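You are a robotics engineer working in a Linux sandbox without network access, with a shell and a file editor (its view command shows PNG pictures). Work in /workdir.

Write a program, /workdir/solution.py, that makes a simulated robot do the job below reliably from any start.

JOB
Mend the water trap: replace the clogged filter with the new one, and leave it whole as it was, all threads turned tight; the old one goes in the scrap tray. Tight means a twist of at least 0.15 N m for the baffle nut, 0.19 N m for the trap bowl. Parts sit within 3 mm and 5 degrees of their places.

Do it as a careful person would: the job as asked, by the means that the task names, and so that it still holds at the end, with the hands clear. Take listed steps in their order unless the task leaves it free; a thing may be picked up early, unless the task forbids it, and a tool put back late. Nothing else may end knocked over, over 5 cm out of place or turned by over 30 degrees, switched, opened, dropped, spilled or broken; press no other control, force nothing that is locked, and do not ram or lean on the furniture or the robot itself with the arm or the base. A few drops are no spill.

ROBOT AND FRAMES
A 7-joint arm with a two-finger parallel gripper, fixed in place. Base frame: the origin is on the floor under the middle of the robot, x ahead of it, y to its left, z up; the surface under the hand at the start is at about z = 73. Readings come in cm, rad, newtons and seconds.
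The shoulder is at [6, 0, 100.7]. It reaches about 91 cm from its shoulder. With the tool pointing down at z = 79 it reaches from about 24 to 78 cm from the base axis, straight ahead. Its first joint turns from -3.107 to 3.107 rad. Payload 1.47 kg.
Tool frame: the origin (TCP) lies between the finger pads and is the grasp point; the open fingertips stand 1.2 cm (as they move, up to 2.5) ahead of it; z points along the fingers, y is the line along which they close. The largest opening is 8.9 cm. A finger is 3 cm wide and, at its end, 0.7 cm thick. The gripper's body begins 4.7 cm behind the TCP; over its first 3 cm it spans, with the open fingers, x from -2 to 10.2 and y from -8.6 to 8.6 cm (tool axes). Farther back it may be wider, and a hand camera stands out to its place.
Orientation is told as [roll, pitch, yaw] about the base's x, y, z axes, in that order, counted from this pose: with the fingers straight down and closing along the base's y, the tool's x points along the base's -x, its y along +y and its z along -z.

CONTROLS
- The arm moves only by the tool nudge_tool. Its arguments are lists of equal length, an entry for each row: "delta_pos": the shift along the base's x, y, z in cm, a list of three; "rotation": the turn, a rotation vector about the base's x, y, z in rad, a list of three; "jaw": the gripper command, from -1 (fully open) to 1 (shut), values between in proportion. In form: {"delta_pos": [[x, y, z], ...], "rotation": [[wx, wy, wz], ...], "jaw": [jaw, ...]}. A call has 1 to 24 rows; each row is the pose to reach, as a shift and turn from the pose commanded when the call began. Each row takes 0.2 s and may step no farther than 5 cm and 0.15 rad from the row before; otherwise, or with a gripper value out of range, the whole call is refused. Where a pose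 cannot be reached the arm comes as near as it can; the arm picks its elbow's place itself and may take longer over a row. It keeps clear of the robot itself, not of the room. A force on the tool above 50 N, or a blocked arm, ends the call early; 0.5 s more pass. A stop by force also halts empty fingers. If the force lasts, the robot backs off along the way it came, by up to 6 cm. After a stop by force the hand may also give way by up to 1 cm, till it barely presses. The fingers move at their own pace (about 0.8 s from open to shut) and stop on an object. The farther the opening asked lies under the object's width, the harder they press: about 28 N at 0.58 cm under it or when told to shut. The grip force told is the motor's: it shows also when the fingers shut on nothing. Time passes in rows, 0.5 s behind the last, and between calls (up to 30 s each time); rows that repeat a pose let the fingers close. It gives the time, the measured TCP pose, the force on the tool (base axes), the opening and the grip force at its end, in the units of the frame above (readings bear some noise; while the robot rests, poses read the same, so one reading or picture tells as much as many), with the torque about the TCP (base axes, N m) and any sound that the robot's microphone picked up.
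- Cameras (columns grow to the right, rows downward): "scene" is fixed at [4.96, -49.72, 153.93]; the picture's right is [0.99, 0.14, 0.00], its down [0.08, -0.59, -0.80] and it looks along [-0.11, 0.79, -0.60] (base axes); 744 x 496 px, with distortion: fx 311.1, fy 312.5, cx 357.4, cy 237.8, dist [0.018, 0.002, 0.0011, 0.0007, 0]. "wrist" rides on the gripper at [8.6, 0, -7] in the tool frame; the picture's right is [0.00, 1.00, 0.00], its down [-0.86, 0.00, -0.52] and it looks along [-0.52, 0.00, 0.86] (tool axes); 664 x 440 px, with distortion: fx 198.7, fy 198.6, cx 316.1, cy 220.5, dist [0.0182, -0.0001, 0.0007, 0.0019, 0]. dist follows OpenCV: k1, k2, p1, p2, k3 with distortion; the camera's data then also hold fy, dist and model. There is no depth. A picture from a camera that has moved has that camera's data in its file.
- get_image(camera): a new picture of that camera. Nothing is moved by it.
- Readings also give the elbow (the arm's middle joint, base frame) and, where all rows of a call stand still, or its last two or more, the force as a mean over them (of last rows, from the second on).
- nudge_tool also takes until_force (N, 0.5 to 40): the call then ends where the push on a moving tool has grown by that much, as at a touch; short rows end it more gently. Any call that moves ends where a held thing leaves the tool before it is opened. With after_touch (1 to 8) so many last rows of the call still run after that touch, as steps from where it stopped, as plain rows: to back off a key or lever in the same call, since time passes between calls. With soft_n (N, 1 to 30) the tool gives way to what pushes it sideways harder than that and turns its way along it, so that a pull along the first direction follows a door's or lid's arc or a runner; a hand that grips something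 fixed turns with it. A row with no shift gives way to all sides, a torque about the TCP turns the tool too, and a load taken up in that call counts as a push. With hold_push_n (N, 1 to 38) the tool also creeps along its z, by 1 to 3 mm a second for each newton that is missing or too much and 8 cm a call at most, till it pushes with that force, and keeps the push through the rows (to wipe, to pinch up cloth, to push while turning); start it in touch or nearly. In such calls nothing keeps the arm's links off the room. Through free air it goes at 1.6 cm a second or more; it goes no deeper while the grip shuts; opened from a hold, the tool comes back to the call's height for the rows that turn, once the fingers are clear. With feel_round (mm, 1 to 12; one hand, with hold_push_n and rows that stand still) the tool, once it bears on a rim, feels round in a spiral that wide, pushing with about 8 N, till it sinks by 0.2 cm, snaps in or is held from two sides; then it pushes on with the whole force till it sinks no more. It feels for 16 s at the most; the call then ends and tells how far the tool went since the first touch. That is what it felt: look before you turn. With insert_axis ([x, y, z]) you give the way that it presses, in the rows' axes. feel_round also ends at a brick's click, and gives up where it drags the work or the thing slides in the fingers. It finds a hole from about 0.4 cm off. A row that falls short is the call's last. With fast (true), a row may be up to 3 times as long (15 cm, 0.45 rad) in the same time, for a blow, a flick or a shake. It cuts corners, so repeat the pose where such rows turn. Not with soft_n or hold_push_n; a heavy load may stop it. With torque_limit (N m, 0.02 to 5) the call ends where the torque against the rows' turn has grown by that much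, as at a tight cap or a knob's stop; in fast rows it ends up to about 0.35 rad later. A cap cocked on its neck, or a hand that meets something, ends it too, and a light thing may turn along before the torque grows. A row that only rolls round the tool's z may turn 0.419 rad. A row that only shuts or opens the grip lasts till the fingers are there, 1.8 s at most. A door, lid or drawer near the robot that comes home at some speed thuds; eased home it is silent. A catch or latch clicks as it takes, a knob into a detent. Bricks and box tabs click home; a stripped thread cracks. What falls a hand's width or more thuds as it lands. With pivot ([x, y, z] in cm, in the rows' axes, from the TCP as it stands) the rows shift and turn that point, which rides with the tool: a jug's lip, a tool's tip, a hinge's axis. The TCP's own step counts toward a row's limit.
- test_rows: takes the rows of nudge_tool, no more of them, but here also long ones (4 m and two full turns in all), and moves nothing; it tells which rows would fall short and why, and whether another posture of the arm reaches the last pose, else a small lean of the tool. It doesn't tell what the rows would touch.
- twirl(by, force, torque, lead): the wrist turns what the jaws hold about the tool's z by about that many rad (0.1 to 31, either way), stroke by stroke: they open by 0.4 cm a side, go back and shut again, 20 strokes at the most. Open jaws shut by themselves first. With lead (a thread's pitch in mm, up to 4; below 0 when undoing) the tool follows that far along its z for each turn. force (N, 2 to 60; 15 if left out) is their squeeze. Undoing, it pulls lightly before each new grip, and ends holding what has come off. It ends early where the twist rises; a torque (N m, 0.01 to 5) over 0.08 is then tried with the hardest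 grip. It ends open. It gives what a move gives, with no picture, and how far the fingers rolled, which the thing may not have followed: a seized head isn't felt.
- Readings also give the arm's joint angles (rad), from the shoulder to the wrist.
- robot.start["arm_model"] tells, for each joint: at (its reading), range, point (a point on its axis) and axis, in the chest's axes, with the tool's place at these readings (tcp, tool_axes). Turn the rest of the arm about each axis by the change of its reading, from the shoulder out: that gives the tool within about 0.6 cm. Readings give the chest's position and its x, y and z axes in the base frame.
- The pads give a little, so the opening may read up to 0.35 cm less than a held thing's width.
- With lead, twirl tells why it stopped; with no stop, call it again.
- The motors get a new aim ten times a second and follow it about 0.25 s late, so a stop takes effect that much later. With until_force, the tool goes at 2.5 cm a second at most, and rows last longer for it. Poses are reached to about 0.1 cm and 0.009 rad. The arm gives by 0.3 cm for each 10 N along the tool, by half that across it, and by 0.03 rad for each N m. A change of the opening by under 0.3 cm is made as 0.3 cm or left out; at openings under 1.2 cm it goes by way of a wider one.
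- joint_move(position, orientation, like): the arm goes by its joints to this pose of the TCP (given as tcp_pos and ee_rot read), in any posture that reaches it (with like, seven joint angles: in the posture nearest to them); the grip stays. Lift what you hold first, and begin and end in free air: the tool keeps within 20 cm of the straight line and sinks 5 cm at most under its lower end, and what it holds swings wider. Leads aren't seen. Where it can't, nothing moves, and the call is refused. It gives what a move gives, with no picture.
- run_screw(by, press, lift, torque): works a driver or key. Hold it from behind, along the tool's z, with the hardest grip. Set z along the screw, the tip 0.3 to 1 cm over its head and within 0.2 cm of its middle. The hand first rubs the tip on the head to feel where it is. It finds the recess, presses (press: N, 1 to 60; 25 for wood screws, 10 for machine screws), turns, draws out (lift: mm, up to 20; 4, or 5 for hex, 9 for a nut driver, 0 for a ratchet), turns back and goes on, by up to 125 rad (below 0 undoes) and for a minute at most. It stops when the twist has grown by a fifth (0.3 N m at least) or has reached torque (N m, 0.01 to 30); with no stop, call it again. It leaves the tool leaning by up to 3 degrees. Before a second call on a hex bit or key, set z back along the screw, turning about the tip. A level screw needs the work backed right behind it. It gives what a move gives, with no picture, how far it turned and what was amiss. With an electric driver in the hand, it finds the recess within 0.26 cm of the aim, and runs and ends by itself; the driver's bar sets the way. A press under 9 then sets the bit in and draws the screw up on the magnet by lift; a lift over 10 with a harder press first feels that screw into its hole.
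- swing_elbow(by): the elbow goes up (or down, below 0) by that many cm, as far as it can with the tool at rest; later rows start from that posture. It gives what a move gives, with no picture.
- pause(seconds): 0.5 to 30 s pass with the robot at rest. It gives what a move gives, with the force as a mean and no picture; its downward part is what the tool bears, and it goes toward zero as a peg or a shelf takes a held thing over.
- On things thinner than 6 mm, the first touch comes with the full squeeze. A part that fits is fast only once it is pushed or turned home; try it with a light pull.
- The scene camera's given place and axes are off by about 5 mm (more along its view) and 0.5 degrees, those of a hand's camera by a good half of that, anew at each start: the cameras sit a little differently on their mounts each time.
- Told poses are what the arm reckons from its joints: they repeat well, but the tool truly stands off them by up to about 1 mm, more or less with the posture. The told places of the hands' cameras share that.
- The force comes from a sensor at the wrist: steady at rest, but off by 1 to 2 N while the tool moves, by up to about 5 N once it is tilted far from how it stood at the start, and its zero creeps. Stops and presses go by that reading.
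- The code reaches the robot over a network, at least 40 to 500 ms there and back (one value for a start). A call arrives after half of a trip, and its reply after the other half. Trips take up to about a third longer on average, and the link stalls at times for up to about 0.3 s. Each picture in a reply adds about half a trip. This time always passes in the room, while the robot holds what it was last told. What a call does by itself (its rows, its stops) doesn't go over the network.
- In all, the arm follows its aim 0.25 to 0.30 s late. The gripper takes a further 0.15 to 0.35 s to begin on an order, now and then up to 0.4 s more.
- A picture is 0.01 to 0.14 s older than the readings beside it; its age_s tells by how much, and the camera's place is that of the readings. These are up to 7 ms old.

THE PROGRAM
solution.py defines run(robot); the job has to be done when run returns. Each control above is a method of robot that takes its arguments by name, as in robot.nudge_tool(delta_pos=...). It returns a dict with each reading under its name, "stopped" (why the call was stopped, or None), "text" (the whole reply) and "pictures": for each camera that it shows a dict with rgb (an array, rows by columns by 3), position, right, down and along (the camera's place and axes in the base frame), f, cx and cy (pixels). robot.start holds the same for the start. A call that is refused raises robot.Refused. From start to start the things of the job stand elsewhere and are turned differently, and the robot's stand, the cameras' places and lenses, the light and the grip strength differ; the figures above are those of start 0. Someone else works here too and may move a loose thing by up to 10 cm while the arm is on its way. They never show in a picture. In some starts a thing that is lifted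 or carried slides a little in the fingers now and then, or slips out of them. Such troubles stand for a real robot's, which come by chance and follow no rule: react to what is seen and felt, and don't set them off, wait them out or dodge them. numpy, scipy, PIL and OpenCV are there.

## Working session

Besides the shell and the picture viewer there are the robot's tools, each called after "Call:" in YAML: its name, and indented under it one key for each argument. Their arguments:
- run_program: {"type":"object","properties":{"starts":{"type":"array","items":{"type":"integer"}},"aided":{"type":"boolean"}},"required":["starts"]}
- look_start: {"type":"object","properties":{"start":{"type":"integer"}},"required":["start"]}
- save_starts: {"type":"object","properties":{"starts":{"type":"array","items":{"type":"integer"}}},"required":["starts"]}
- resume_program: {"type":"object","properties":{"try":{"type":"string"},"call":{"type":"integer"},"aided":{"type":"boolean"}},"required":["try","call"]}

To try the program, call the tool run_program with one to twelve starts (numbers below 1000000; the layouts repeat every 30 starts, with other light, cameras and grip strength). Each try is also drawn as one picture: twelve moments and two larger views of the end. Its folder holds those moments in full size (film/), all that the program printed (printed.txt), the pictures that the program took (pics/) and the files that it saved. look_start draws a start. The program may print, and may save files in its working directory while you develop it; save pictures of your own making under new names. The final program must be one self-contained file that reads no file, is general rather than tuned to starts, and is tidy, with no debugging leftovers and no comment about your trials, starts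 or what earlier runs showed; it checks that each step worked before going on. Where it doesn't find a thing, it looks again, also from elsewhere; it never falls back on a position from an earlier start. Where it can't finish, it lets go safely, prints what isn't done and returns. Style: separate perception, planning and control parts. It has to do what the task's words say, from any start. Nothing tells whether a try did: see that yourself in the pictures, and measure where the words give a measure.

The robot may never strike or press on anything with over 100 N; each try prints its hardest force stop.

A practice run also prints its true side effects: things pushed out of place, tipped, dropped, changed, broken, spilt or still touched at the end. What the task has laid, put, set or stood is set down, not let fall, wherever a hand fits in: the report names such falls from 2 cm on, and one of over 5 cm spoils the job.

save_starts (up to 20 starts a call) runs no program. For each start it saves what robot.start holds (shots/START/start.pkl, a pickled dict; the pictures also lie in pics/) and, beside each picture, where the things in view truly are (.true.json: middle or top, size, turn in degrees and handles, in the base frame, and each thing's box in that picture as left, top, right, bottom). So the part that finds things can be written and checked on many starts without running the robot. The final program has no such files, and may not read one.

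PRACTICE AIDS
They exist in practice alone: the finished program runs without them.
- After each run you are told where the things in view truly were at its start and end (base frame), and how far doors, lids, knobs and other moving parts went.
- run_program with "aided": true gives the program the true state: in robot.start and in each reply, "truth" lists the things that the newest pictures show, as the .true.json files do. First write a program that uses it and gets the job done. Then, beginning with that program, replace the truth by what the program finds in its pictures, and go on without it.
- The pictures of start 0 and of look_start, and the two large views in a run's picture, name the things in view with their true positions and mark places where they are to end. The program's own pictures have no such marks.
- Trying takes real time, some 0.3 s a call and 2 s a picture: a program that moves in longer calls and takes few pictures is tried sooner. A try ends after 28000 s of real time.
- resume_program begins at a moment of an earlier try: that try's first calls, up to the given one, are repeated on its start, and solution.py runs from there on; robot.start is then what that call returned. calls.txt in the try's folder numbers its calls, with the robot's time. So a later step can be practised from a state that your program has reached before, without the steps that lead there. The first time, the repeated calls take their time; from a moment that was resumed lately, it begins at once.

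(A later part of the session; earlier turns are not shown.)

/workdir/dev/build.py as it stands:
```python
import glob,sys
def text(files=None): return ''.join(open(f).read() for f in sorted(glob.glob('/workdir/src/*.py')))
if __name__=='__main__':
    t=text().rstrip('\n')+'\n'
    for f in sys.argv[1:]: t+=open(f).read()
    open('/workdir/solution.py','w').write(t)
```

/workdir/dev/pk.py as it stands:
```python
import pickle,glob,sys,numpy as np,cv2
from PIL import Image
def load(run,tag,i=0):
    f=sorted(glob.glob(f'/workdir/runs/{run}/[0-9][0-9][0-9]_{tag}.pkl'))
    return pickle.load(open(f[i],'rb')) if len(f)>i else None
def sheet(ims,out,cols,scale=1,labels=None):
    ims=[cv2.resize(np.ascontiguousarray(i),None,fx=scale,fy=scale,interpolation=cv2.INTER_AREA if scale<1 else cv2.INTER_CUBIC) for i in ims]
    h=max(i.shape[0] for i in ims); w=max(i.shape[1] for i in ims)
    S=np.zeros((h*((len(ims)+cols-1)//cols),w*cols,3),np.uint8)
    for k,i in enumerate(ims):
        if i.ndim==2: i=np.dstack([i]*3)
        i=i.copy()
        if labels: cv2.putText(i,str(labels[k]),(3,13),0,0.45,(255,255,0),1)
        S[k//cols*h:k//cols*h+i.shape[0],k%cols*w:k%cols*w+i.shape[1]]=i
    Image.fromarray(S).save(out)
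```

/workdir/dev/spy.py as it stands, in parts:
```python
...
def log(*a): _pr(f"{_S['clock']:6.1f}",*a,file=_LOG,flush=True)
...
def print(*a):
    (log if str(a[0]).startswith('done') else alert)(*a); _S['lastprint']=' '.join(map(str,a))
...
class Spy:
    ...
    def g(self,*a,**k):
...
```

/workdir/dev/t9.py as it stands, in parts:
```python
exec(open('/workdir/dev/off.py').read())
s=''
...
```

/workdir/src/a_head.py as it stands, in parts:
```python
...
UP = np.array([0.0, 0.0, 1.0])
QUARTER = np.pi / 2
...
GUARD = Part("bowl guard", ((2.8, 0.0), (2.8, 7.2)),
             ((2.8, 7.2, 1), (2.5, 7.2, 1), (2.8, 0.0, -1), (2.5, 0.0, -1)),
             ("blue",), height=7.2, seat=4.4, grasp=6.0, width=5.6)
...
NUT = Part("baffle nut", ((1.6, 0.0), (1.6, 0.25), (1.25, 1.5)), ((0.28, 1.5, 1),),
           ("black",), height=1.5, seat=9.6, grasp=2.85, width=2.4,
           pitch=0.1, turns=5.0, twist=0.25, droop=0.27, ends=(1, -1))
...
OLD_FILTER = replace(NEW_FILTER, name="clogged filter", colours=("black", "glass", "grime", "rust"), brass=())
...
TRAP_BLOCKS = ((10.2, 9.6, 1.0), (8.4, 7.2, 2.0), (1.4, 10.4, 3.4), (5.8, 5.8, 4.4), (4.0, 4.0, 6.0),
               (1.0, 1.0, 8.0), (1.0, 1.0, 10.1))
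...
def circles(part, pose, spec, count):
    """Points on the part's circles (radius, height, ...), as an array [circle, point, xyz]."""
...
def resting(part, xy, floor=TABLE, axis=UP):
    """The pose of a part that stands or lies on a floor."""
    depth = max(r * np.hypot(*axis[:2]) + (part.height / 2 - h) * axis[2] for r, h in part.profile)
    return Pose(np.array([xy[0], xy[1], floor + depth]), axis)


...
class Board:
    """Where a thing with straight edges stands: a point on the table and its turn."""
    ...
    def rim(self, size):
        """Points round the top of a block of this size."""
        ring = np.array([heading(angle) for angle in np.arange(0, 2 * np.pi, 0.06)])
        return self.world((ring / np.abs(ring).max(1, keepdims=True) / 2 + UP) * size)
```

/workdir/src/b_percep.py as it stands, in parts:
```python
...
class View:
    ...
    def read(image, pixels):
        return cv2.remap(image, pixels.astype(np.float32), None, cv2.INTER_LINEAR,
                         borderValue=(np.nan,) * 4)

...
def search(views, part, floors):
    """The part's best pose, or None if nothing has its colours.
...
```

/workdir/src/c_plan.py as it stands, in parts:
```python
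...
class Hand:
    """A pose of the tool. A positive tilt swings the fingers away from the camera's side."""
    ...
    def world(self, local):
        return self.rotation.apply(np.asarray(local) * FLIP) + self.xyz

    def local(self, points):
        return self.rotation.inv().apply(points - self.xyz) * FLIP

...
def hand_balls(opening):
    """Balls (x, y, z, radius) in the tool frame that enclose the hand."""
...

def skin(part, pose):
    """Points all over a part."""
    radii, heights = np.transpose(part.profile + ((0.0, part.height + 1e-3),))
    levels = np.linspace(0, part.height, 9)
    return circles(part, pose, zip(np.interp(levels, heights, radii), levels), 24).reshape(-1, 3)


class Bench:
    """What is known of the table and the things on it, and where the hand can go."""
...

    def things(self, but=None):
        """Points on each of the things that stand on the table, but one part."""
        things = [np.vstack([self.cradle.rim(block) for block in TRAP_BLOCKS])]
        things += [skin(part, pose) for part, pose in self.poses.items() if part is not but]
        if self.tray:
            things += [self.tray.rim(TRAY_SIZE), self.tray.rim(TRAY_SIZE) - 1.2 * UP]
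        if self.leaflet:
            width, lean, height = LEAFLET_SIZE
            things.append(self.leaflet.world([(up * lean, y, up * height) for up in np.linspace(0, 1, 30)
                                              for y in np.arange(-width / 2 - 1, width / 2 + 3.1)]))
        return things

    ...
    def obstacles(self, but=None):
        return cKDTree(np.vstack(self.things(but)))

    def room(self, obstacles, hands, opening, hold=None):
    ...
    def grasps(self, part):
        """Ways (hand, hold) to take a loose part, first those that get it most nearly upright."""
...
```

View /workdir/pics/a.png

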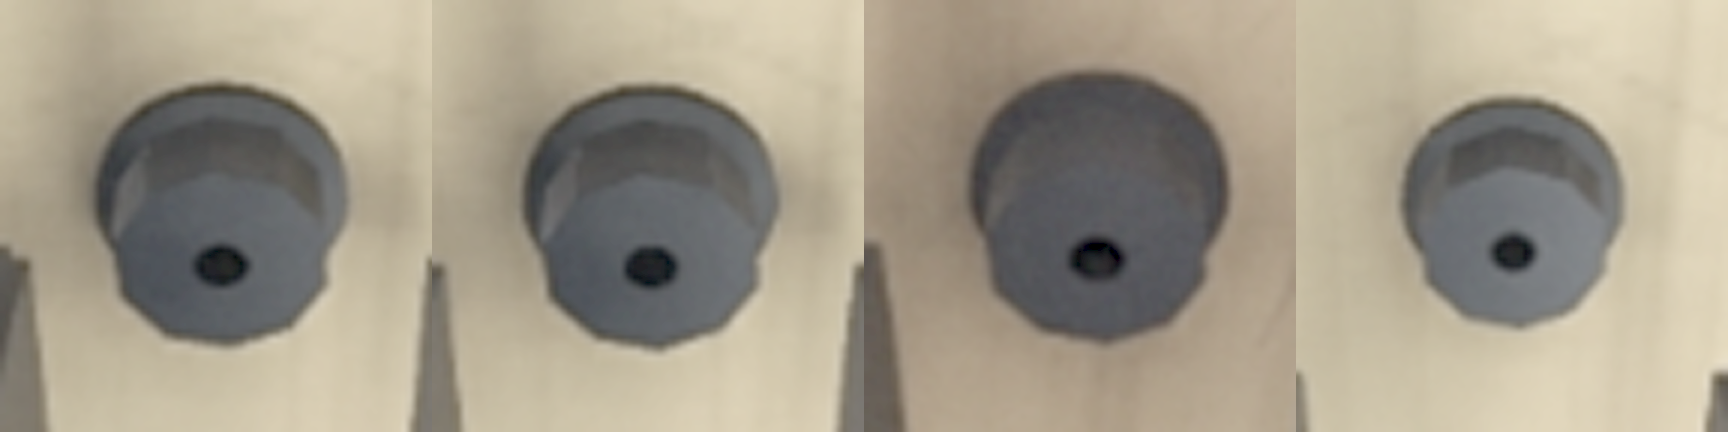

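```bash
cd /workdir; sed -n '/refit.bowlguard call/,$p' runs/022_start117/log.txt | cut -c1-190 | awk 'NR<45 || NR>70' | head -130
```

```text
 908.6 > refit.bowlguard call 459
 908.6 >> get.bowlguard call 459
 908.6 >>> make_room.bowlguard call 459
 908.6 >>> pick_up.bowlguard call 459
 910.9      460 nudge 2  [64.22, 15.03, 91.35] [0.001, -1.323] F [-0.24, -0.16, -0.14] M 0.01 o 7.2 q7 -1.461  
 914.1      462 nudge 8  [56.53, -0.95, 86.34] [0.0, -1.586] F [-0.1, 0.0, 0.1] M 0.01 o 7.2 q7 -1.52  
 914.1 >>>> sight.bowlguard call 462
 914.1    = sight True [56.62 -0.95 76.6 ] [0. 0. 1.] 1.11 err [0.12 0.05 0.  ]
 916.1      464 nudge 2  [56.65, -0.96, 83.37] [0.0, -1.587] F [-0.3, -0.1, 0.1] M 0.01 o 7.2 q7 -1.506  
 916.1 >>>> sight.bowlguard call 464
 916.1    = sight True [56.6  -0.95 76.6 ] [0. 0. 1.] 1.14 err [0.1  0.05 0.  ]
 919.5      466 nudge 9 {'until_force': 6} [56.63, -0.95, 79.0] [0.0, -1.595] F [-0.4, -0.2, -0.2] M 0.0 o 7.2 q7 -1.477  
 921.6      467 nudge 2  [56.61, -0.96, 79.0] [-0.002, -1.595] F [-0.49, -0.13, 0.11] M 0.01 o 5.4 q7 -1.475  
 921.6 >> lower_onto_trap.bowlguard call 467
 923.9      468 nudge 6  [56.63, -0.93, 93.86] [0.0, -1.597] F [-0.1, -0.2, -0.9] M 0.0 o 5.4 q7 -1.534  
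 923.9   in hand bowl guard [ 0.07 -0.03 -2.66] 0
 926.2      469 nudge 7  [64.14, 15.01, 95.37] [0.004, -1.302] F [-0.3, 0.1, -0.7] M 0.0 o 5.4 q7 -1.489  
 926.2 ## slide bowl guard [-0.06 -0.02 -0.61] tilt 0 tcp [64.14, 15.01, 95.37]
 931.8      470 nudge 24 {'until_force': 4} [64.16, 15.02, 88.2] [0.0, -1.304] F [-0.3, -0.2, -0.7] M 0.01 o 5.4 q7 -1.466  
 935.6      471 nudge 19 {'until_force': 4} [64.07, 15.11, 84.37] [-0.007, -1.304] F [-0.8, -0.3, 0.3] M 0.01 o 5.4 q7 -1.447 in row 15: the force on the tool changed by as much  
 937.2      472 nudge 2  [64.14, 15.01, 84.37] [-0.007, -1.302] F [-0.39, -0.15, -0.12] M 0.01 o 7.16 q7 -1.449  
 938.8      473 nudge 4  [64.14, 15.05, 91.38] [-0.003, -1.302] F [-0.3, -0.2, -0.1] M 0.01 o 7.16 q7 -1.473  
 938.8 >> snap_home call 473
 940.7      474 nudge 2  [64.11, 15.03, 91.42] [-0.003, -1.302] F [-0.18, -0.08, -0.26] M 0.0 o 4.97 q7 -1.473  
 943.9      475 nudge 12  [64.2, 15.06, 88.3] [-0.004, -0.099] F [-0.3, -0.2, -0.1] M 0.01 o 4.97 q7 -2.594  
 945.3      476 nudge 2  [64.06, 15.05, 88.32] [0.002, -0.099] F [-0.4, -0.2, 0.1] M 0.0 o 4.97 q7 -2.59  
 946.6      477 nudge 2  [64.21, 14.96, 88.45] [0.004, -0.093] F [-0.2, -0.2, -0.1] M 0.0 o 4.97 q7 -2.606  
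 949.8      478 nudge 15 {'until_force': 2} [64.13, 15.06, 87.04] [-0.002, -0.092] F [-0.5, -0.5, 0.6] M 0.0 o 4.97 q7 -2.592 in row 12: the force on the tool changed by as much  
 951.2      479 nudge 3  [64.16, 15.06, 87.04] [-0.006, -0.092] F [-1.72, -0.91, 4.43] M 0.0 o 4.97 q7 -2.59  
 952.7      480 nudge 3  [64.19, 15.09, 87.01] [-0.006, -0.092] F [-3.45, -1.46, 8.83] M 0.0 o 5.0 q7 -2.588  
 954.1      481 nudge 3  [64.19, 15.11, 86.98] [-0.009, -0.093] F [-3.86, -1.94, 12.66] M 0.0 o 5.08 q7 -2.587  
 956.1      482 nudge 3  [64.18, 14.96, 86.79] [-0.012, -0.103] F [-3.17, -2.1, 13.27] M -0.01 o 5.33 q7 -2.573  
 958.0      483 nudge 3  [64.2, 15.02, 86.87] [-0.01, -0.096] F [-2.52, -2.34, 12.94] M -0.05 o 5.11 q7 -2.574 in row 3: the held thing left the tool; the commande 
 960.3      484 nudge 3  [64.25, 15.07, 86.95] [-0.012, -0.096] F [-2.99, 0.89, 8.0] M -0.1 o 4.97 q7 -2.576  
 962.0      485 nudge 3  [64.26, 15.09, 86.94] [-0.014, -0.096] F [-1.4, 1.1, 2.8] M -0.03 o 4.97 q7 -2.567 in row 2: the held thing left the tool; the commande 
 963.9      486 nudge 3  [64.25, 14.98, 86.51] [-0.017, -0.097] F [-0.26, -0.31, 0.73] M 0.0 o 5.56 q7 -2.567  
 965.4      487 nudge 3  [64.3, 15.0, 86.5] [-0.019, -0.096] F [-1.39, -0.68, 4.41] M 0.01 o 5.56 q7 -2.566  
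 966.8      488 nudge 3  [64.34, 15.0, 86.47] [-0.023, -0.096] F [-2.28, -0.73, 8.52] M 0.01 o 5.56 q7 -2.566  
 968.2      489 nudge 3  [64.36, 15.02, 86.36] [-0.019, -0.098] F [-2.35, -1.18, 11.32] M 0.01 o 5.56 q7 -2.567  
 969.7      490 nudge 3  [64.36, 15.01, 86.08] [-0.019, -0.098] F [-1.72, -0.96, 11.61] M -0.02 o 5.56 q7 -2.566  
 971.1      491 nudge 3  [64.4, 15.03, 85.79] [-0.021, -0.098] F [-1.47, -1.0, 11.24] M -0.01 o 5.53 q7 -2.564  
 972.5      492 nudge 3  [64.41, 14.98, 85.51] [-0.023, -0.098] F [-0.43, -0.28, 10.92] M -0.02 o 5.47 q7 -2.562  
 974.6      493 nudge 3  [64.36, 14.98, 84.91] [-0.019, -0.096] F [0.07, -0.26, 7.75] M 0.0 o 5.44 q7 -2.559  
 976.1      494 nudge 3  [64.4, 15.0, 84.9] [-0.021, -0.096] F [-1.32, -0.78, 11.78] M 0.0 o 5.44 q7 -2.559  
1019.7      521 nudge 3  [64.2, 15.02, 85.87] [0.002, -2.552] F [-1.91, -0.25, -0.32] M -0.01 o 5.4 q7 -0.298  
1021.2      522 nudge 3  [64.19, 15.02, 85.66] [0.0, -2.552] F [-3.27, -0.58, 0.48] M 0.02 o 5.4 q7 -0.297  
1022.6      523 nudge 3  [64.21, 15.02, 85.3] [0.0, -2.552] F [-3.51, -0.76, 0.87] M 0.01 o 5.4 q7 -0.295  
1024.1      524 nudge 3  [64.18, 15.04, 84.95] [0.0, -2.552] F [-3.19, -0.68, 0.21] M 0.01 o 5.4 q7 -0.295  
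1025.5      525 nudge 3  [64.17, 15.03, 84.75] [0.0, -2.552] F [-3.27, -0.87, 0.85] M 0.01 o 5.4 q7 -0.295  
1027.0      526 nudge 3  [64.17, 15.03, 84.43] [0.0, -2.552] F [-3.03, -0.7, 0.59] M 0.01 o 5.4 q7 -0.293  
1028.4      527 nudge 3  [64.18, 15.01, 84.23] [0.002, -2.552] F [-4.38, -1.09, 2.52] M 0.01 o 5.4 q7 -0.293  
1029.8      528 nudge 3  [64.18, 15.01, 84.22] [0.002, -2.552] F [-6.98, -1.79, 6.91] M 0.01 o 5.4 q7 -0.293  
1031.3      529 nudge 3  [64.18, 15.0, 84.2] [0.004, -2.552] F [-7.72, -1.6, 10.65] M 0.0 o 5.4 q7 -0.293  
1032.8      530 nudge 3  [64.25, 15.06, 84.05] [0.009, -2.552] F [-5.2, -1.31, 11.48] M 0.01 o 5.4 q7 -0.293  
1034.2      531 nudge 3  [64.27, 15.09, 83.76] [0.011, -2.552] F [-3.03, -0.23, 10.56] M 0.0 o 5.4 q7 -0.293  
1035.7      532 nudge 3  [64.32, 15.1, 83.7] [0.013, -2.551] F [-4.62, -0.56, 13.09] M 0.0 o 5.4 q7 -0.293  
1037.2      533 nudge 3  [64.32, 15.14, 83.15] [0.014, -2.551] F [-0.95, 0.06, 10.07] M 0.01 o 5.4 q7 -0.291  
1038.6      534 nudge 3  [64.37, 15.16, 83.08] [0.014, -2.551] F [-3.4, -0.96, 13.33] M 0.0 o 5.4 q7 -0.291  
1040.0      535 nudge 3  [64.35, 15.2, 83.0] [0.016, -2.551] F [-5.0, -1.36, 17.21] M 0.0 o 5.4 q7 -0.29  
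1041.4      536 nudge 3  [64.36, 15.21, 82.99] [0.017, -2.552] F [-7.7, -2.18, 21.47] M 0.0 o 5.4 q7 -0.29  
1042.7      537 nudge 2  [64.19, 15.11, 83.93] [0.009, -2.552] F [2.8, 1.2, -1.4] M 0.01 o 5.4 q7 -0.293  
1042.7 ## trouble: the guard does not snap in
1042.7 > recover.bowlguard call 537
1044.5      538 nudge 2  [64.04, 15.12, 83.92] [0.0, -2.551] F [1.11, 0.13, -0.81] M 0.01 o 7.16 q7 -0.297  
1047.3      539 pause 0 {'seconds': 2.0} [64.03, 15.11, 83.92] [0.0, -2.551] F [0.03, -0.4, -0.21] M 0.0 o 7.16 q7 -0.297  
1048.9      540 nudge 4  [64.0, 15.08, 91.37] [0.005, -2.551] F [0.0, -0.3, -0.1] M 0.0 o 7.16 q7 -0.3  
1048.9 >> sight_on_trap.bowlguard call 540
1052.2      541 nudge 12  [64.11, 15.02, 91.38] [-0.002, -1.318] F [-0.2, -0.2, -0.1] M 0.0 o 7.16 q7 -1.468  
1052.2    = sight_on_trap Pose(centre=array([64.14, 15.04, 81.12]), axis=array([0., 0., 1.]), score=0.8386121319132391, spin=np.float64(0.34237338375501264))
1052.2 > refit.bowlguard call 542
1052.2 >> get.bowlguard call 542
1052.2 >>> take_off.bowlguard call 542
1052.2 >>>> sight_on_trap.bowlguard call 542
1052.2    = sight_on_trap Pose(centre=array([64.14, 15.04, 81.12]), axis=array([0., 0., 1.]), score=0.8424417528207617, spin=np.float64(0.3392657659635954))
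1054.7      544 nudge 2  [64.12, 15.01, 91.39] [-0.002, -1.319] F [-0.17, -0.16, -0.04] M 0.01 o 7.16 q7 -1.466  
1055.9      545 nudge 2  [64.14, 15.05, 90.4] [0.002, -1.319] F [0.0, -0.2, -0.1] M 0.01 o 7.16 q7 -1.466  
1059.5      546 nudge 14 {'until_force': 6} [64.15, 15.07, 83.45] [-0.007, -1.311] F [-0.2, -0.3, -0.1] M 0.01 o 7.16 q7 -1.445  
1061.9      547 nudge 2  [64.12, 15.1, 83.47] [-0.003, -1.31] F [-1.71, -0.82, 0.55] M 0.01 o 5.6 q7 -1.449  
1061.9 >>>> lift_off call 547
1067.5      548 nudge 24 {'until_force': 4} [64.15, 15.09, 95.36] [-0.002, -1.309] F [-0.1, -0.1, -0.9] M 0.0 o 5.56 q7 -1.482  
1067.5   in hand bowl guard [ 0.29 -0.03 -2.36] 0
1067.5 >> lower_onto_trap.bowlguard call 548
1069.0      549 nudge 3  [64.15, 15.06, 95.35] [-0.002, -1.113] F [-0.2, -0.2, -1.0] M 0.0 o 5.53 q7 -1.67  
1073.0      550 nudge 24 {'until_force': 4} [64.18, 15.03, 91.35] [-0.002, -1.113] F [0.1, 0.0, 0.2] M 0.0 o 5.53 q7 -1.66 in row 16: the force on the tool changed by as much  
1084.0      551 nudge 4 {'hold_push_n': 8, 'feel_round': 4, 'insert_axis': [0, 0, -1]} [63.97, 15.34, 83.49] [-0.01, -1.105] F [-0.3, -0.77, 2.12] M 0.01 o 5.53 q7 -1.627  ['the tool went si
1084.0 ## ['lower_onto_trap.bowlguard'] None ['the tool went since the first touch: [-0.2, 0.34, -7.83]']
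1085.3      552 nudge 3 {'until_force': 4} [63.97, 15.34, 83.49] [-0.009, -1.105] F [-0.4, -0.4, 1.2] M 0.0 o 5.53 q7 -1.628 in row 2: the force on the tool changed by as much a 
1087.3      553 nudge 2  [63.98, 15.33, 83.49] [-0.005, -1.105] F [-0.23, -0.24, 0.2] M 0.0 o 7.16 q7 -1.63  
1088.9      554 nudge 4  [63.99, 15.39, 91.46] [-0.009, -1.105] F [0.0, -0.2, -0.4] M 0.01 o 7.16 q7 -1.655  
1088.9 >> snap_home call 554
1090.6      555 nudge 2  [63.98, 15.39, 91.43] [-0.009, -1.105] F [-0.02, -0.31, -0.31] M 0.0 o 4.97 q7 -1.655  
1093.5      556 nudge 10  [64.1, 15.01, 88.29] [0.002, -0.094] F [-0.2, -0.2, 0.0] M 0.01 o 4.97 q7 -2.604  
1094.7      557 nudge 2  [64.16, 15.1, 88.41] [0.002, -0.096] F [0.0, -0.1, -0.4] M 0.01 o 4.97 q7 -2.602  
1096.0      558 nudge 2  [64.16, 14.93, 88.31] [0.002, -0.096] F [-0.1, -0.1, -0.1] M 0.01 o 4.97 q7 -2.604  
1098.9      559 nudge 14 {'until_force': 2} [64.16, 15.03, 87.08] [0.002, -0.104] F [-0.2, -0.4, 0.7] M 0.01 o 4.97 q7 -2.588 in row 11: the force on the tool changed by as much  
1100.3      560 nudge 3  [64.19, 15.03, 87.07] [0.0, -0.104] F [-1.53, -0.95, 4.36] M 0.01 o 4.97 q7 -2.588  
1101.8      561 nudge 3  [64.2, 15.02, 87.06] [-0.005, -0.105] F [-2.56, -0.99, 8.49] M 0.01 o 5.0 q7 -2.587  
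1103.2      562 nudge 3  [64.21, 15.05, 87.04] [-0.007, -0.105] F [-3.41, -1.92, 12.3] M 0.01 o 5.08 q7 -2.583  
1105.3      563 nudge 3  [64.21, 14.79, 86.48] [-0.012, -0.103] F [-3.15, -2.33, 13.24] M 0.01 o 5.99 q7 -2.583  
1107.7      564 nudge 3  [64.26, 15.04, 86.94] [-0.014, -0.11] F [-3.09, -1.97, 15.41] M -0.2 o 5.04 q7 -2.569 in row 3: the held thing left the tool; the commande 
1109.8      565 nudge 3  [64.33, 14.94, 86.95] [-0.012, -0.11] F [-4.31, 0.62, 13.3] M -0.02 o 5.2 q7 -2.581  
1111.2      566 nudge 3  [64.34, 15.0, 87.03] [-0.021, -0.11] F [-4.31, 0.44, 18.26] M -0.03 o 4.88 q7 -2.576  
1112.7      567 nudge 3  [64.36, 15.03, 86.99] [-0.023, -0.11] F [-4.9, -0.52, 22.17] M -0.02 o 4.97 q7 -2.573  
1114.1      568 nudge 3  [64.36, 15.04, 86.98] [-0.024, -0.11] F [-4.98, -0.21, 24.89] M -0.02 o 5.0 q7 -2.571  
1116.1      569 nudge 3  [64.31, 14.95, 86.95] [-0.023, -0.112] F [-5.13, -0.97, 26.64] M -0.05 o 4.75 q7 -2.573  ['heard: snap']
1117.7      570 nudge 2  [63.87, 14.76, 87.2] [-0.007, -0.106] F [-0.1, 1.3, -1.9] M 0.01 o 5.27 q7 -2.581 in row 2: the held thing left the tool; the commande 
1119.2      571 nudge 3  [63.9, 14.69, 91.45] [-0.007, -0.106] F [-0.3, -0.3, -0.2] M 0.01 o 5.0 q7 -2.608  
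1119.2 >> sight_on_trap.bowlguard call 571
1122.4      572 nudge 12  [64.08, 15.1, 91.35] [0.0, -1.318] F [-0.1, -0.2, -0.2] M 0.01 o 5.0 q7 -1.464  
1122.4    = sight_on_trap Pose(centre=array([64.14, 15.04, 81.08]), axis=array([0., 0., 1.]), score=0.8422129746635149, spin=np.float64(-0.38465431141388623))
1122.4 done: fit the bowl guard
1122.4 > scrap.cloggedfilter call 573
1122.4 >> scrapped.cloggedfilter call 573
1124.3      574 nudge 2  [64.1, 15.11, 91.59] [0.0, -1.316] F [-0.1, -0.1, -0.1] M 0.01 o 5.0 q7 -1.466  
1127.3      575 nudge 11  [47.14, 10.44, 91.6] [0.002, -0.15] F [0.1, -0.2, 0.0] M 0.01 o 5.0 q7 -2.784  
1128.6      576 nudge 2  [47.12, 10.51, 90.03] [-0.002, -0.15] F [-0.1, -0.3, -0.1] M 0.01 o 5.0 q7 -2.777  
1128.6 >>> find_tray call 577
1128.6    = Board(xy=array([46.5, 10.5]), yaw=np.float64(1.6), score=np.float64(0.6915624740830932)) {'name': 'scrap tray', 'centre': [46.7, 10.6, 74.1], 'size': [10.0, 8.0, 2.2], 'yaw': 88.
1128.6 >>> sight.cloggedfilter call 577
1128.6    = sight True [47.11 10.5  75.1 ] [0. 0. 1.] 1.1 err [0.11 0.   0.  ]
1128.6    = scrapped True
1128.6 done: check the scrap tray
1128.6 > stand_clear call 578
1131.7      579 nudge 2  [47.13, 10.51, 90.04] [-0.002, -0.15] F [-0.08, -0.31, -0.09] M 0.01 o 7.0 q7 -2.777  
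1133.0      580 nudge 2  [47.16, 10.53, 91.45] [0.0, -0.15] F [-0.4, -0.2, -0.3] M 0.01 o 7.0 q7 -2.779  
1134.8      581 nudge 5  [37.41, 8.08, 96.42] [0.0, -0.15] F [0.0, -0.4, -0.2] M 0.01 o 7.0 q7 -2.922  
```

```bash
cd /workdir; python3 - <<'E'
import glob,re
for f in sorted(glob.glob('runs/0*/log.txt')):
    t=open(f).read()
    if 'snap_home call' not in t: continue
    s=t[t.index('snap_home call'):]
    s=s[:s.index('sight_on_trap')] if 'sight_on_trap' in s else s
    rows=re.findall(r'nudge (\d+) .*?\[([-\d.]+), ([-\d.]+), ([-\d.]+)\] \[.*?\] F \[([-\d.]+), ([-\d.]+), ([-\d.]+)\] M \S+ o (\S+) (.*)',s)
    tr=re.search(r'= trap \[(.*?)\]',t)
    out=' '.join(f"{float(r[6]):.0f}/{float(r[7]):.1f}"+('*' if 'snap' in r[8] else '') for r in rows if float(r[6])>3 or 'snap' in r[8])
    p=t[t.index('lift_off call'):]; p=p[:p.index('put_aside')]
    pull=min(float(x) for x in re.findall(r'F \[[-\d.]+, [-\d.]+, ([-\d.]+)\]',p))
    print(f[5:-8],tr and tr.group(1),'pull',pull,'|',out[:110])
E
```

```text
Traceback (most recent call last):
  File "<stdin>", line 10, in <module>
ValueError: substring not found
```

```bash
cd /workdir; cat > dev/snap.py <<'E'
import glob,re,sys
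for f in sorted(glob.glob(f'runs/{sys.argv[1]}*/log.txt')):
    t=open(f).read()
    if 'snap_home call' not in t: continue
    s=t[t.index('snap_home call'):]
    s=s[:s.index('sight_on_trap')] if 'sight_on_trap' in s else s
    rows=re.findall(r'nudge (\d+) .*?\[([-\d.]+), ([-\d.]+), ([-\d.]+)\] \[.*?\] F \[([-\d.]+), ([-\d.]+), ([-\d.]+)\] M \S+ o (\S+) (.*)',s)
    tr=re.search(r'= trap \[(.*?)\]',t)
    out=' '.join(f"{float(r[6]):.0f}/{float(r[7]):.1f}"+('*' if 'snap' in r[8] else '') for r in rows if float(r[6])>3 or 'snap' in r[8])
    try:
        p=t[t.index('lift_off call'):]; p=p[:p.index('put_')]
        pull=min(float(x) for x in re.findall(r'F \[[-\d.]+, [-\d.]+, ([-\d.]+)\]',p))
    except ValueError: pull=None
    print(f[5:-8],tr and tr.group(1),'pull',pull,'|',out[:110])
E
python3 dev/snap.py 0
```

```text
014_start55 63.94 20.04 pull None | 4/5.1 8/5.2 12/5.2 5/5.2 8/5.2 12/5.3 15/5.4 17/6.3*
018_start30 68.84 25.11 pull -20.25 | 4/5.0 8/5.1 11/4.8 15/4.8 18/4.8 22/4.8 25/4.8 29/4.9 32/4.9 34/4.9*
018_start36 68.83  5.1  pull -18.86 | 6/5.0 10/5.1 14/4.9 17/4.8*
018_start37 68.91 19.96 pull -16.66 | 4/5.0 7/5.0 11/5.0 13/5.1 16/5.2 21/4.8 25/4.8*
018_start42 69.03 19.97 pull -13.11 | 5/5.0 8/5.0 11/5.0 14/5.1 16/5.8*
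018_start43 69.02  4.86 pull -13.93 | 4/5.0 7/5.0 11/5.1 13/5.3 17/4.8 19/5.4*
018_start59 69.12 -5.   pull -14.73 | 4/5.0 8/5.0 11/5.1 13/5.4*
020_start66 69.05  4.97 pull -18.12 | 5/5.0 9/5.1 11/5.9 15/5.4 21/5.0 23/5.0 26/4.9 31/5.0*
020_start72 69.14 20.04 pull -11.85 | 4/5.0 7/5.0 12/5.0 14/5.8 17/4.9*
020_start73 69.09  4.96 pull -18.85 | 5/5.0 8/5.0 12/5.1 14/5.2 18/6.0 22/5.6 25/5.0 26/5.9*
020_start79 69.06  5.08 pull -19.22 | 5/5.0 9/4.8 13/5.1 16/5.1 21/4.9 26/5.0 26/5.6*
020_start85 64.   20.03 pull -14.71 | 5/5.0 8/5.1 11/5.1 15/4.9 20/4.9 24/4.9*
021_start69 64.01 30.01 pull -13.89 | 4/5.0 8/5.0 10/6.0 15/4.9 19/4.9 23/4.9 26/4.9 28/4.9*
021_start70 64.02 29.95 pull -13.63 | 3/5.1 7/5.1 9/5.6 12/5.8 15/4.8 19/5.0 23/5.6*
021_start74 68.98  5.06 pull -13.62 | 4/5.0 7/5.0 11/5.1 13/5.2 17/4.9 18/4.8*
022_start103 68.96  4.92 pull -15.92 | 4/5.0 8/5.0 12/4.8 15/4.8 19/4.8 23/4.8 26/4.8 30/4.8 33/4.8*
022_start106 68.96 20.04 pull -22.8 | 3/5.0 7/5.0 10/5.0 13/5.1 17/4.8 21/4.8 24/4.8 28/4.8*
022_start107 64.07 30.1  pull -18.38 | 4/5.0 7/5.0 10/5.9 14/5.4 17/6.1 21/4.9 25/4.9 26/5.0 29/5.5 34/5.4*
022_start112 63.97 15.01 pull -17.08 | 4/5.0 8/5.0 12/5.0 15/4.8 20/4.8 23/4.9*
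022_start113 69.1  19.98 pull -14.09 | 4/5.0 8/5.0 11/5.0 13/5.1 17/5.8 20/4.8 25/4.8*
022_start114 69.05 29.96 pull -12.8 | 3/5.0 7/5.0 10/5.1 14/4.8 17/4.8 20/4.8 23/4.8 26/4.8 30/4.8 33/4.8 35/4.8* 4/4.8
022_start115 63.92 20.11 pull -18.55 | 5/5.0 9/5.0 12/5.1 14/5.9 19/4.9 24/4.9 26/5.0 29/5.1*
022_start116 63.93 25.05 pull -21.13 | 4/5.0 8/5.0 11/5.0 14/4.8 19/4.8 23/4.8 25/4.8 27/4.8*
022_start117 64.14 15.04 pull -14.75 | 4/5.0 9/5.0 13/5.1 13/5.3 13/5.1 8/5.0 4/5.6 9/5.6 11/5.6 12/5.6 11/5.5 11/5.5 8/5.4 12/5.4 3/5.4 7/5.4 11/5.4
022_start118 69.09 25.04 pull -11.86 | 4/5.0 7/5.1 10/4.8 13/4.8 17/4.8*
022_start120 69.01 25.13 pull -9.87 | 4/5.0 7/5.0 10/5.0 12/5.0 15/6.2*
```

```bash
cd /workdir; python3 - <<'E'
def sub(p,a,b):
    t=open(p).read(); assert t.count(a)==1,(p,a,t.count(a)); open(p,'w').write(t.replace(a,b))
sub('src/a_head.py','grasp=2.85','grasp=2.95')
p='src/c_plan.py'
sub(p,'''def skin(part, pose):
    """Points all over a part."""
    radii, heights = np.transpose(part.profile + ((0.0, part.height + 1e-3),))
    levels = np.linspace(0, part.height, 9)
    return circles(part, pose, zip(np.interp(levels, heights, radii), levels), 24).reshape(-1, 3)
''','''def skin(part, pose, margin=0.0):
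    """Points all over a part, or so far out from its sides."""
    radii, heights = np.transpose(part.profile)
    levels = np.linspace(0, part.height, 9)
    return circles(part, pose, zip(np.interp(levels, heights, radii) + margin, levels), 24).reshape(-1, 3)
''')
sub(p,'''    def things(self, but=None):
        """Points on each of the things that stand on the table, but one part."""
        things = [np.vstack([self.cradle.rim(block) for block in TRAP_BLOCKS])]
        things += [skin(part, pose) for part, pose in self.poses.items() if part is not but]
''','''    def things(self, but=None, margin=0.0):
        """Points on each of the things that stand on the table, but one part."""
        things = [np.vstack([self.cradle.rim(block) for block in TRAP_BLOCKS])]
        things += [skin(part, pose, 0.0 if part in self.fitted else margin)
                   for part, pose in self.poses.items() if part is not but]
''')
sub(p,'''        return cKDTree(np.vstack(self.things(but)))
''','''        return cKDTree(np.vstack(self.things(but, margin=0.6)))
''')
E
grep -n 'skin(' src/*.py
```

```text
src/c_plan.py:119:        blocks.append(hold.centre + 1.25 * (hand.local(skin(hold.part, hold.pose(hand))) - hold.centre))
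src/c_plan.py:123:def skin(part, pose, margin=0.0):
src/c_plan.py:213:        things += [skin(part, pose, 0.0 if part in self.fitted else margin)
src/c_plan.py:235:            load = hands[0].local(skin(hold.part, hold.pose(hands[0])))
src/e_job.py:225:            over = skin(part, bench.poses[part])[:, 2].max() + 1.4
src/e_job.py:250:        arm.move(fingers_over(hand, arm.opening, skin(part, pose)[:, 2].max() + 4))
```

```bash
cd /workdir; python3 - <<'E'
def sub(p,a,b):
    t=open(p).read(); assert t.count(a)==1,(p,a,t.count(a)); open(p,'w').write(t.replace(a,b))
sub('src/c_plan.py','np.transpose(part.profile)\n','np.transpose(part.profile + ((0.0, part.height + 1e-3),))\n')
exec(open('/workdir/dev/off.py').read())
b=Bench(np.array([6,0,100.7])); b.cradle=Board(np.array([69.04,-4.92]),-QUARTER); b.tray=Board(np.array([51.5,-5]),1.6)
b.poses={GUARD:resting(GUARD,(60.49,7.07)),NUT:resting(NUT,(59.06,1.5)),OLD_FILTER:resting(OLD_FILTER,(63.28,3.4),axis=np.array([.46,.888,0]))}
ob=cKDTree(skin(GUARD,b.poses[GUARD]))
for xyz in [(64.09,4.87,82),(64.09,4.87,79.28),(64.1,4.95,77.5),(64.16,5.02,75.96)]:
    h=Hand(np.array(xyz),-2.039); B=hand_balls(4.2); g=ob.query(h.world(B[:,:3]))[0]-B[:,3]; print(xyz,g.min().round(2),B[g.argmin()], h.local(b.poses[GUARD].centre+3.6*UP))
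print(len(b.grasps(OLD_FILTER)),len(b.grasps(NUT)),len(b.grasps(GUARD)))
E
sed -n 1,60p dev/t9.py; ls dev
```

```text
(64.09, 4.87, 82) 0.22 [-1.15 -2.45  1.98  0.4 ] [ 0.34 -4.21  1.8 ]
(64.09, 4.87, 79.28) 0.22 [-1.15 -2.45  1.98  0.4 ] [ 0.34 -4.21 -0.92]
(64.1, 4.95, 77.5) 0.25 [-1.15 -2.45  1.98  0.4 ] [ 0.26 -4.18 -2.7 ]
(64.16, 5.02, 75.96) 0.23 [-1.15 -2.45  1.23  0.4 ] [ 0.17 -4.2  -4.24]
24 50 446
exec(open('/workdir/dev/off.py').read())
s=''
for run in []:
    F=sorted(glob.glob(run+'/*.pkl'))[:6]; D=[pickle.load(open(f,'rb')) for f in F]
    for d in D: d['mount']=D[5]['mount']
    s+=' %.0f'%np.degrees(wrapped(find_cradle([W(d) for d in D[:5]],tr(D[3],'bowl guard')[:2]).yaw,np.pi))
print('cradle turn',s)
def ly(a,part=None): return heading(np.radians(a))
def mk(trap,tray,parts):
    b=Bench(np.array([6,0,100.7])); b.cradle=Board(np.array(trap,float),0); b.tray=Board(np.array(tray[:2]),np.radians(tray[2])); b.bare=np.full(GRID.shape[:2],20.)
    b.poses={p:resting(p,xy,b.floor(np.array(xy)),ax) for p,xy,ax in parts}; return b
C={68:mk((64,25),(46.6,21.4,-167),[(NEW_FILTER,(55.8,25.8),UP),(OLD_FILTER,(56.2,23),UP),(NUT,(45.1,7),UP),(BOWL,(53.1,40),UP),(GUARD,(59.1,11),UP)]),
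71:mk((64,20),(46.2,20.1,-90),[(NEW_FILTER,(55.1,21.6),UP),(OLD_FILTER,(55.4,18.2),ly(108)),(GUARD,(50.6,10),ly(-43))]),
65:mk((69,25),(51.1,25,-90),[(NEW_FILTER,(59.7,24.2),UP),(OLD_FILTER,(56,31.9),ly(-24)),(NUT,(53.1,39.9),UP)]),
64:mk((64,25),(45.1,21.9,93),[(NEW_FILTER,(54.5,24.5),UP),(OLD_FILTER,(56.9,12.9),ly(80)),(NUT,(54,14.4),UP),(GUARD,(60.7,10.6),UP)]),
62:mk((64,25),(46.2,25,-90),[(NUT,(65.7,15.2),-UP),(BOWL,(34.7,13.9),ly(16)),(GUARD,(56,12.9),UP)])}
C[62].leaflet=Board(np.array([68,-2.5]),-0.26)
if __name__=='__main__':
  for k,b in C.items():
    print(k,{p.name:len(b.grasps(p)) for p in b.poses})
  b=C[62]; h,hold=b.grasps(NUT)[0]; b.forget(NUT); print(h,hold.tilt,hold.least_lean); s=b.free_spot(50); print(s,len(b.placings(hold,s)))
M.pkl
T.pkl
build.py
cams.py
cs.py
drop.py
e1.py
e2.py
e3.py
e4.py
e5.py
e6.py
e7.py
e8.py
e9.py
lib.py
mont.py
off.py
p1.py
pk.py
snap.py
spy.py
t1.py
t10.py
t11.py
t2.py
t3.py
t4.py
t5.py
t6.py
t7.py
t8.py
t9.py
v.png
v1.py
v2.py
v3.py
v4.py
v5.py
v6.py
v7.py
x1.py
```

```bash
cd /workdir; python3 - <<'E'
def sub(p,a,b):
    t=open(p).read(); assert t.count(a)==1,(p,a,t.count(a)); open(p,'w').write(t.replace(a,b))
p='src/c_plan.py'
sub(p,'''    return circles(part, pose, zip(np.interp(levels, heights, radii) + margin, levels), 24).reshape(-1, 3)
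''','''    radii = np.maximum(np.interp(levels, heights, radii) + margin, 0.0)
    return circles(part, pose, zip(radii, levels), 24).reshape(-1, 3)


def solid(part, pose, margin):
    """Points all through a part, taken as solid and as larger by a margin."""
    return np.vstack([skin(part, pose, out) for out in np.arange(margin, -part.radius, -0.8)])
''')
sub(p,'''        things += [skin(part, pose, 0.0 if part in self.fitted else margin)''','''        things += [solid(part, pose, 0.0 if part in self.fitted else margin)''')
exec(open('/workdir/dev/off.py').read())
b=Bench(np.array([6,0,100.7])); b.cradle=Board(np.array([69.04,-4.92]),-QUARTER); b.tray=Board(np.array([51.5,-5]),1.6)
b.poses={GUARD:resting(GUARD,(60.49,7.07)),NUT:resting(NUT,(59.06,1.5)),OLD_FILTER:resting(OLD_FILTER,(63.28,3.4),axis=np.array([.46,.888,0]))}
print(len(b.grasps(OLD_FILTER)),len(b.grasps(NUT)),len(b.grasps(GUARD)))
E
python3 dev/t9.py
```

```text
0 45 446
cradle turn 
68 {'new filter': 44, 'clogged filter': 37, 'baffle nut': 441, 'trap bowl': 410, 'bowl guard': 447}
71 {'new filter': 94, 'clogged filter': 37, 'bowl guard': 52}
65 {'new filter': 417, 'clogged filter': 4, 'baffle nut': 409}
64 {'new filter': 403, 'clogged filter': 0, 'baffle nut': 65, 'bowl guard': 441}
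62 {'baffle nut': 518, 'trap bowl': 52, 'bowl guard': 450}
Hand(xyz=array([65.8 , 14.15, 75.9 ]), yaw=np.float64(-1.478566614760001), tilt=-0.9507963267948965) 2.1907963267948967 -1.5707963267948966
[45.   3.5] 13
```

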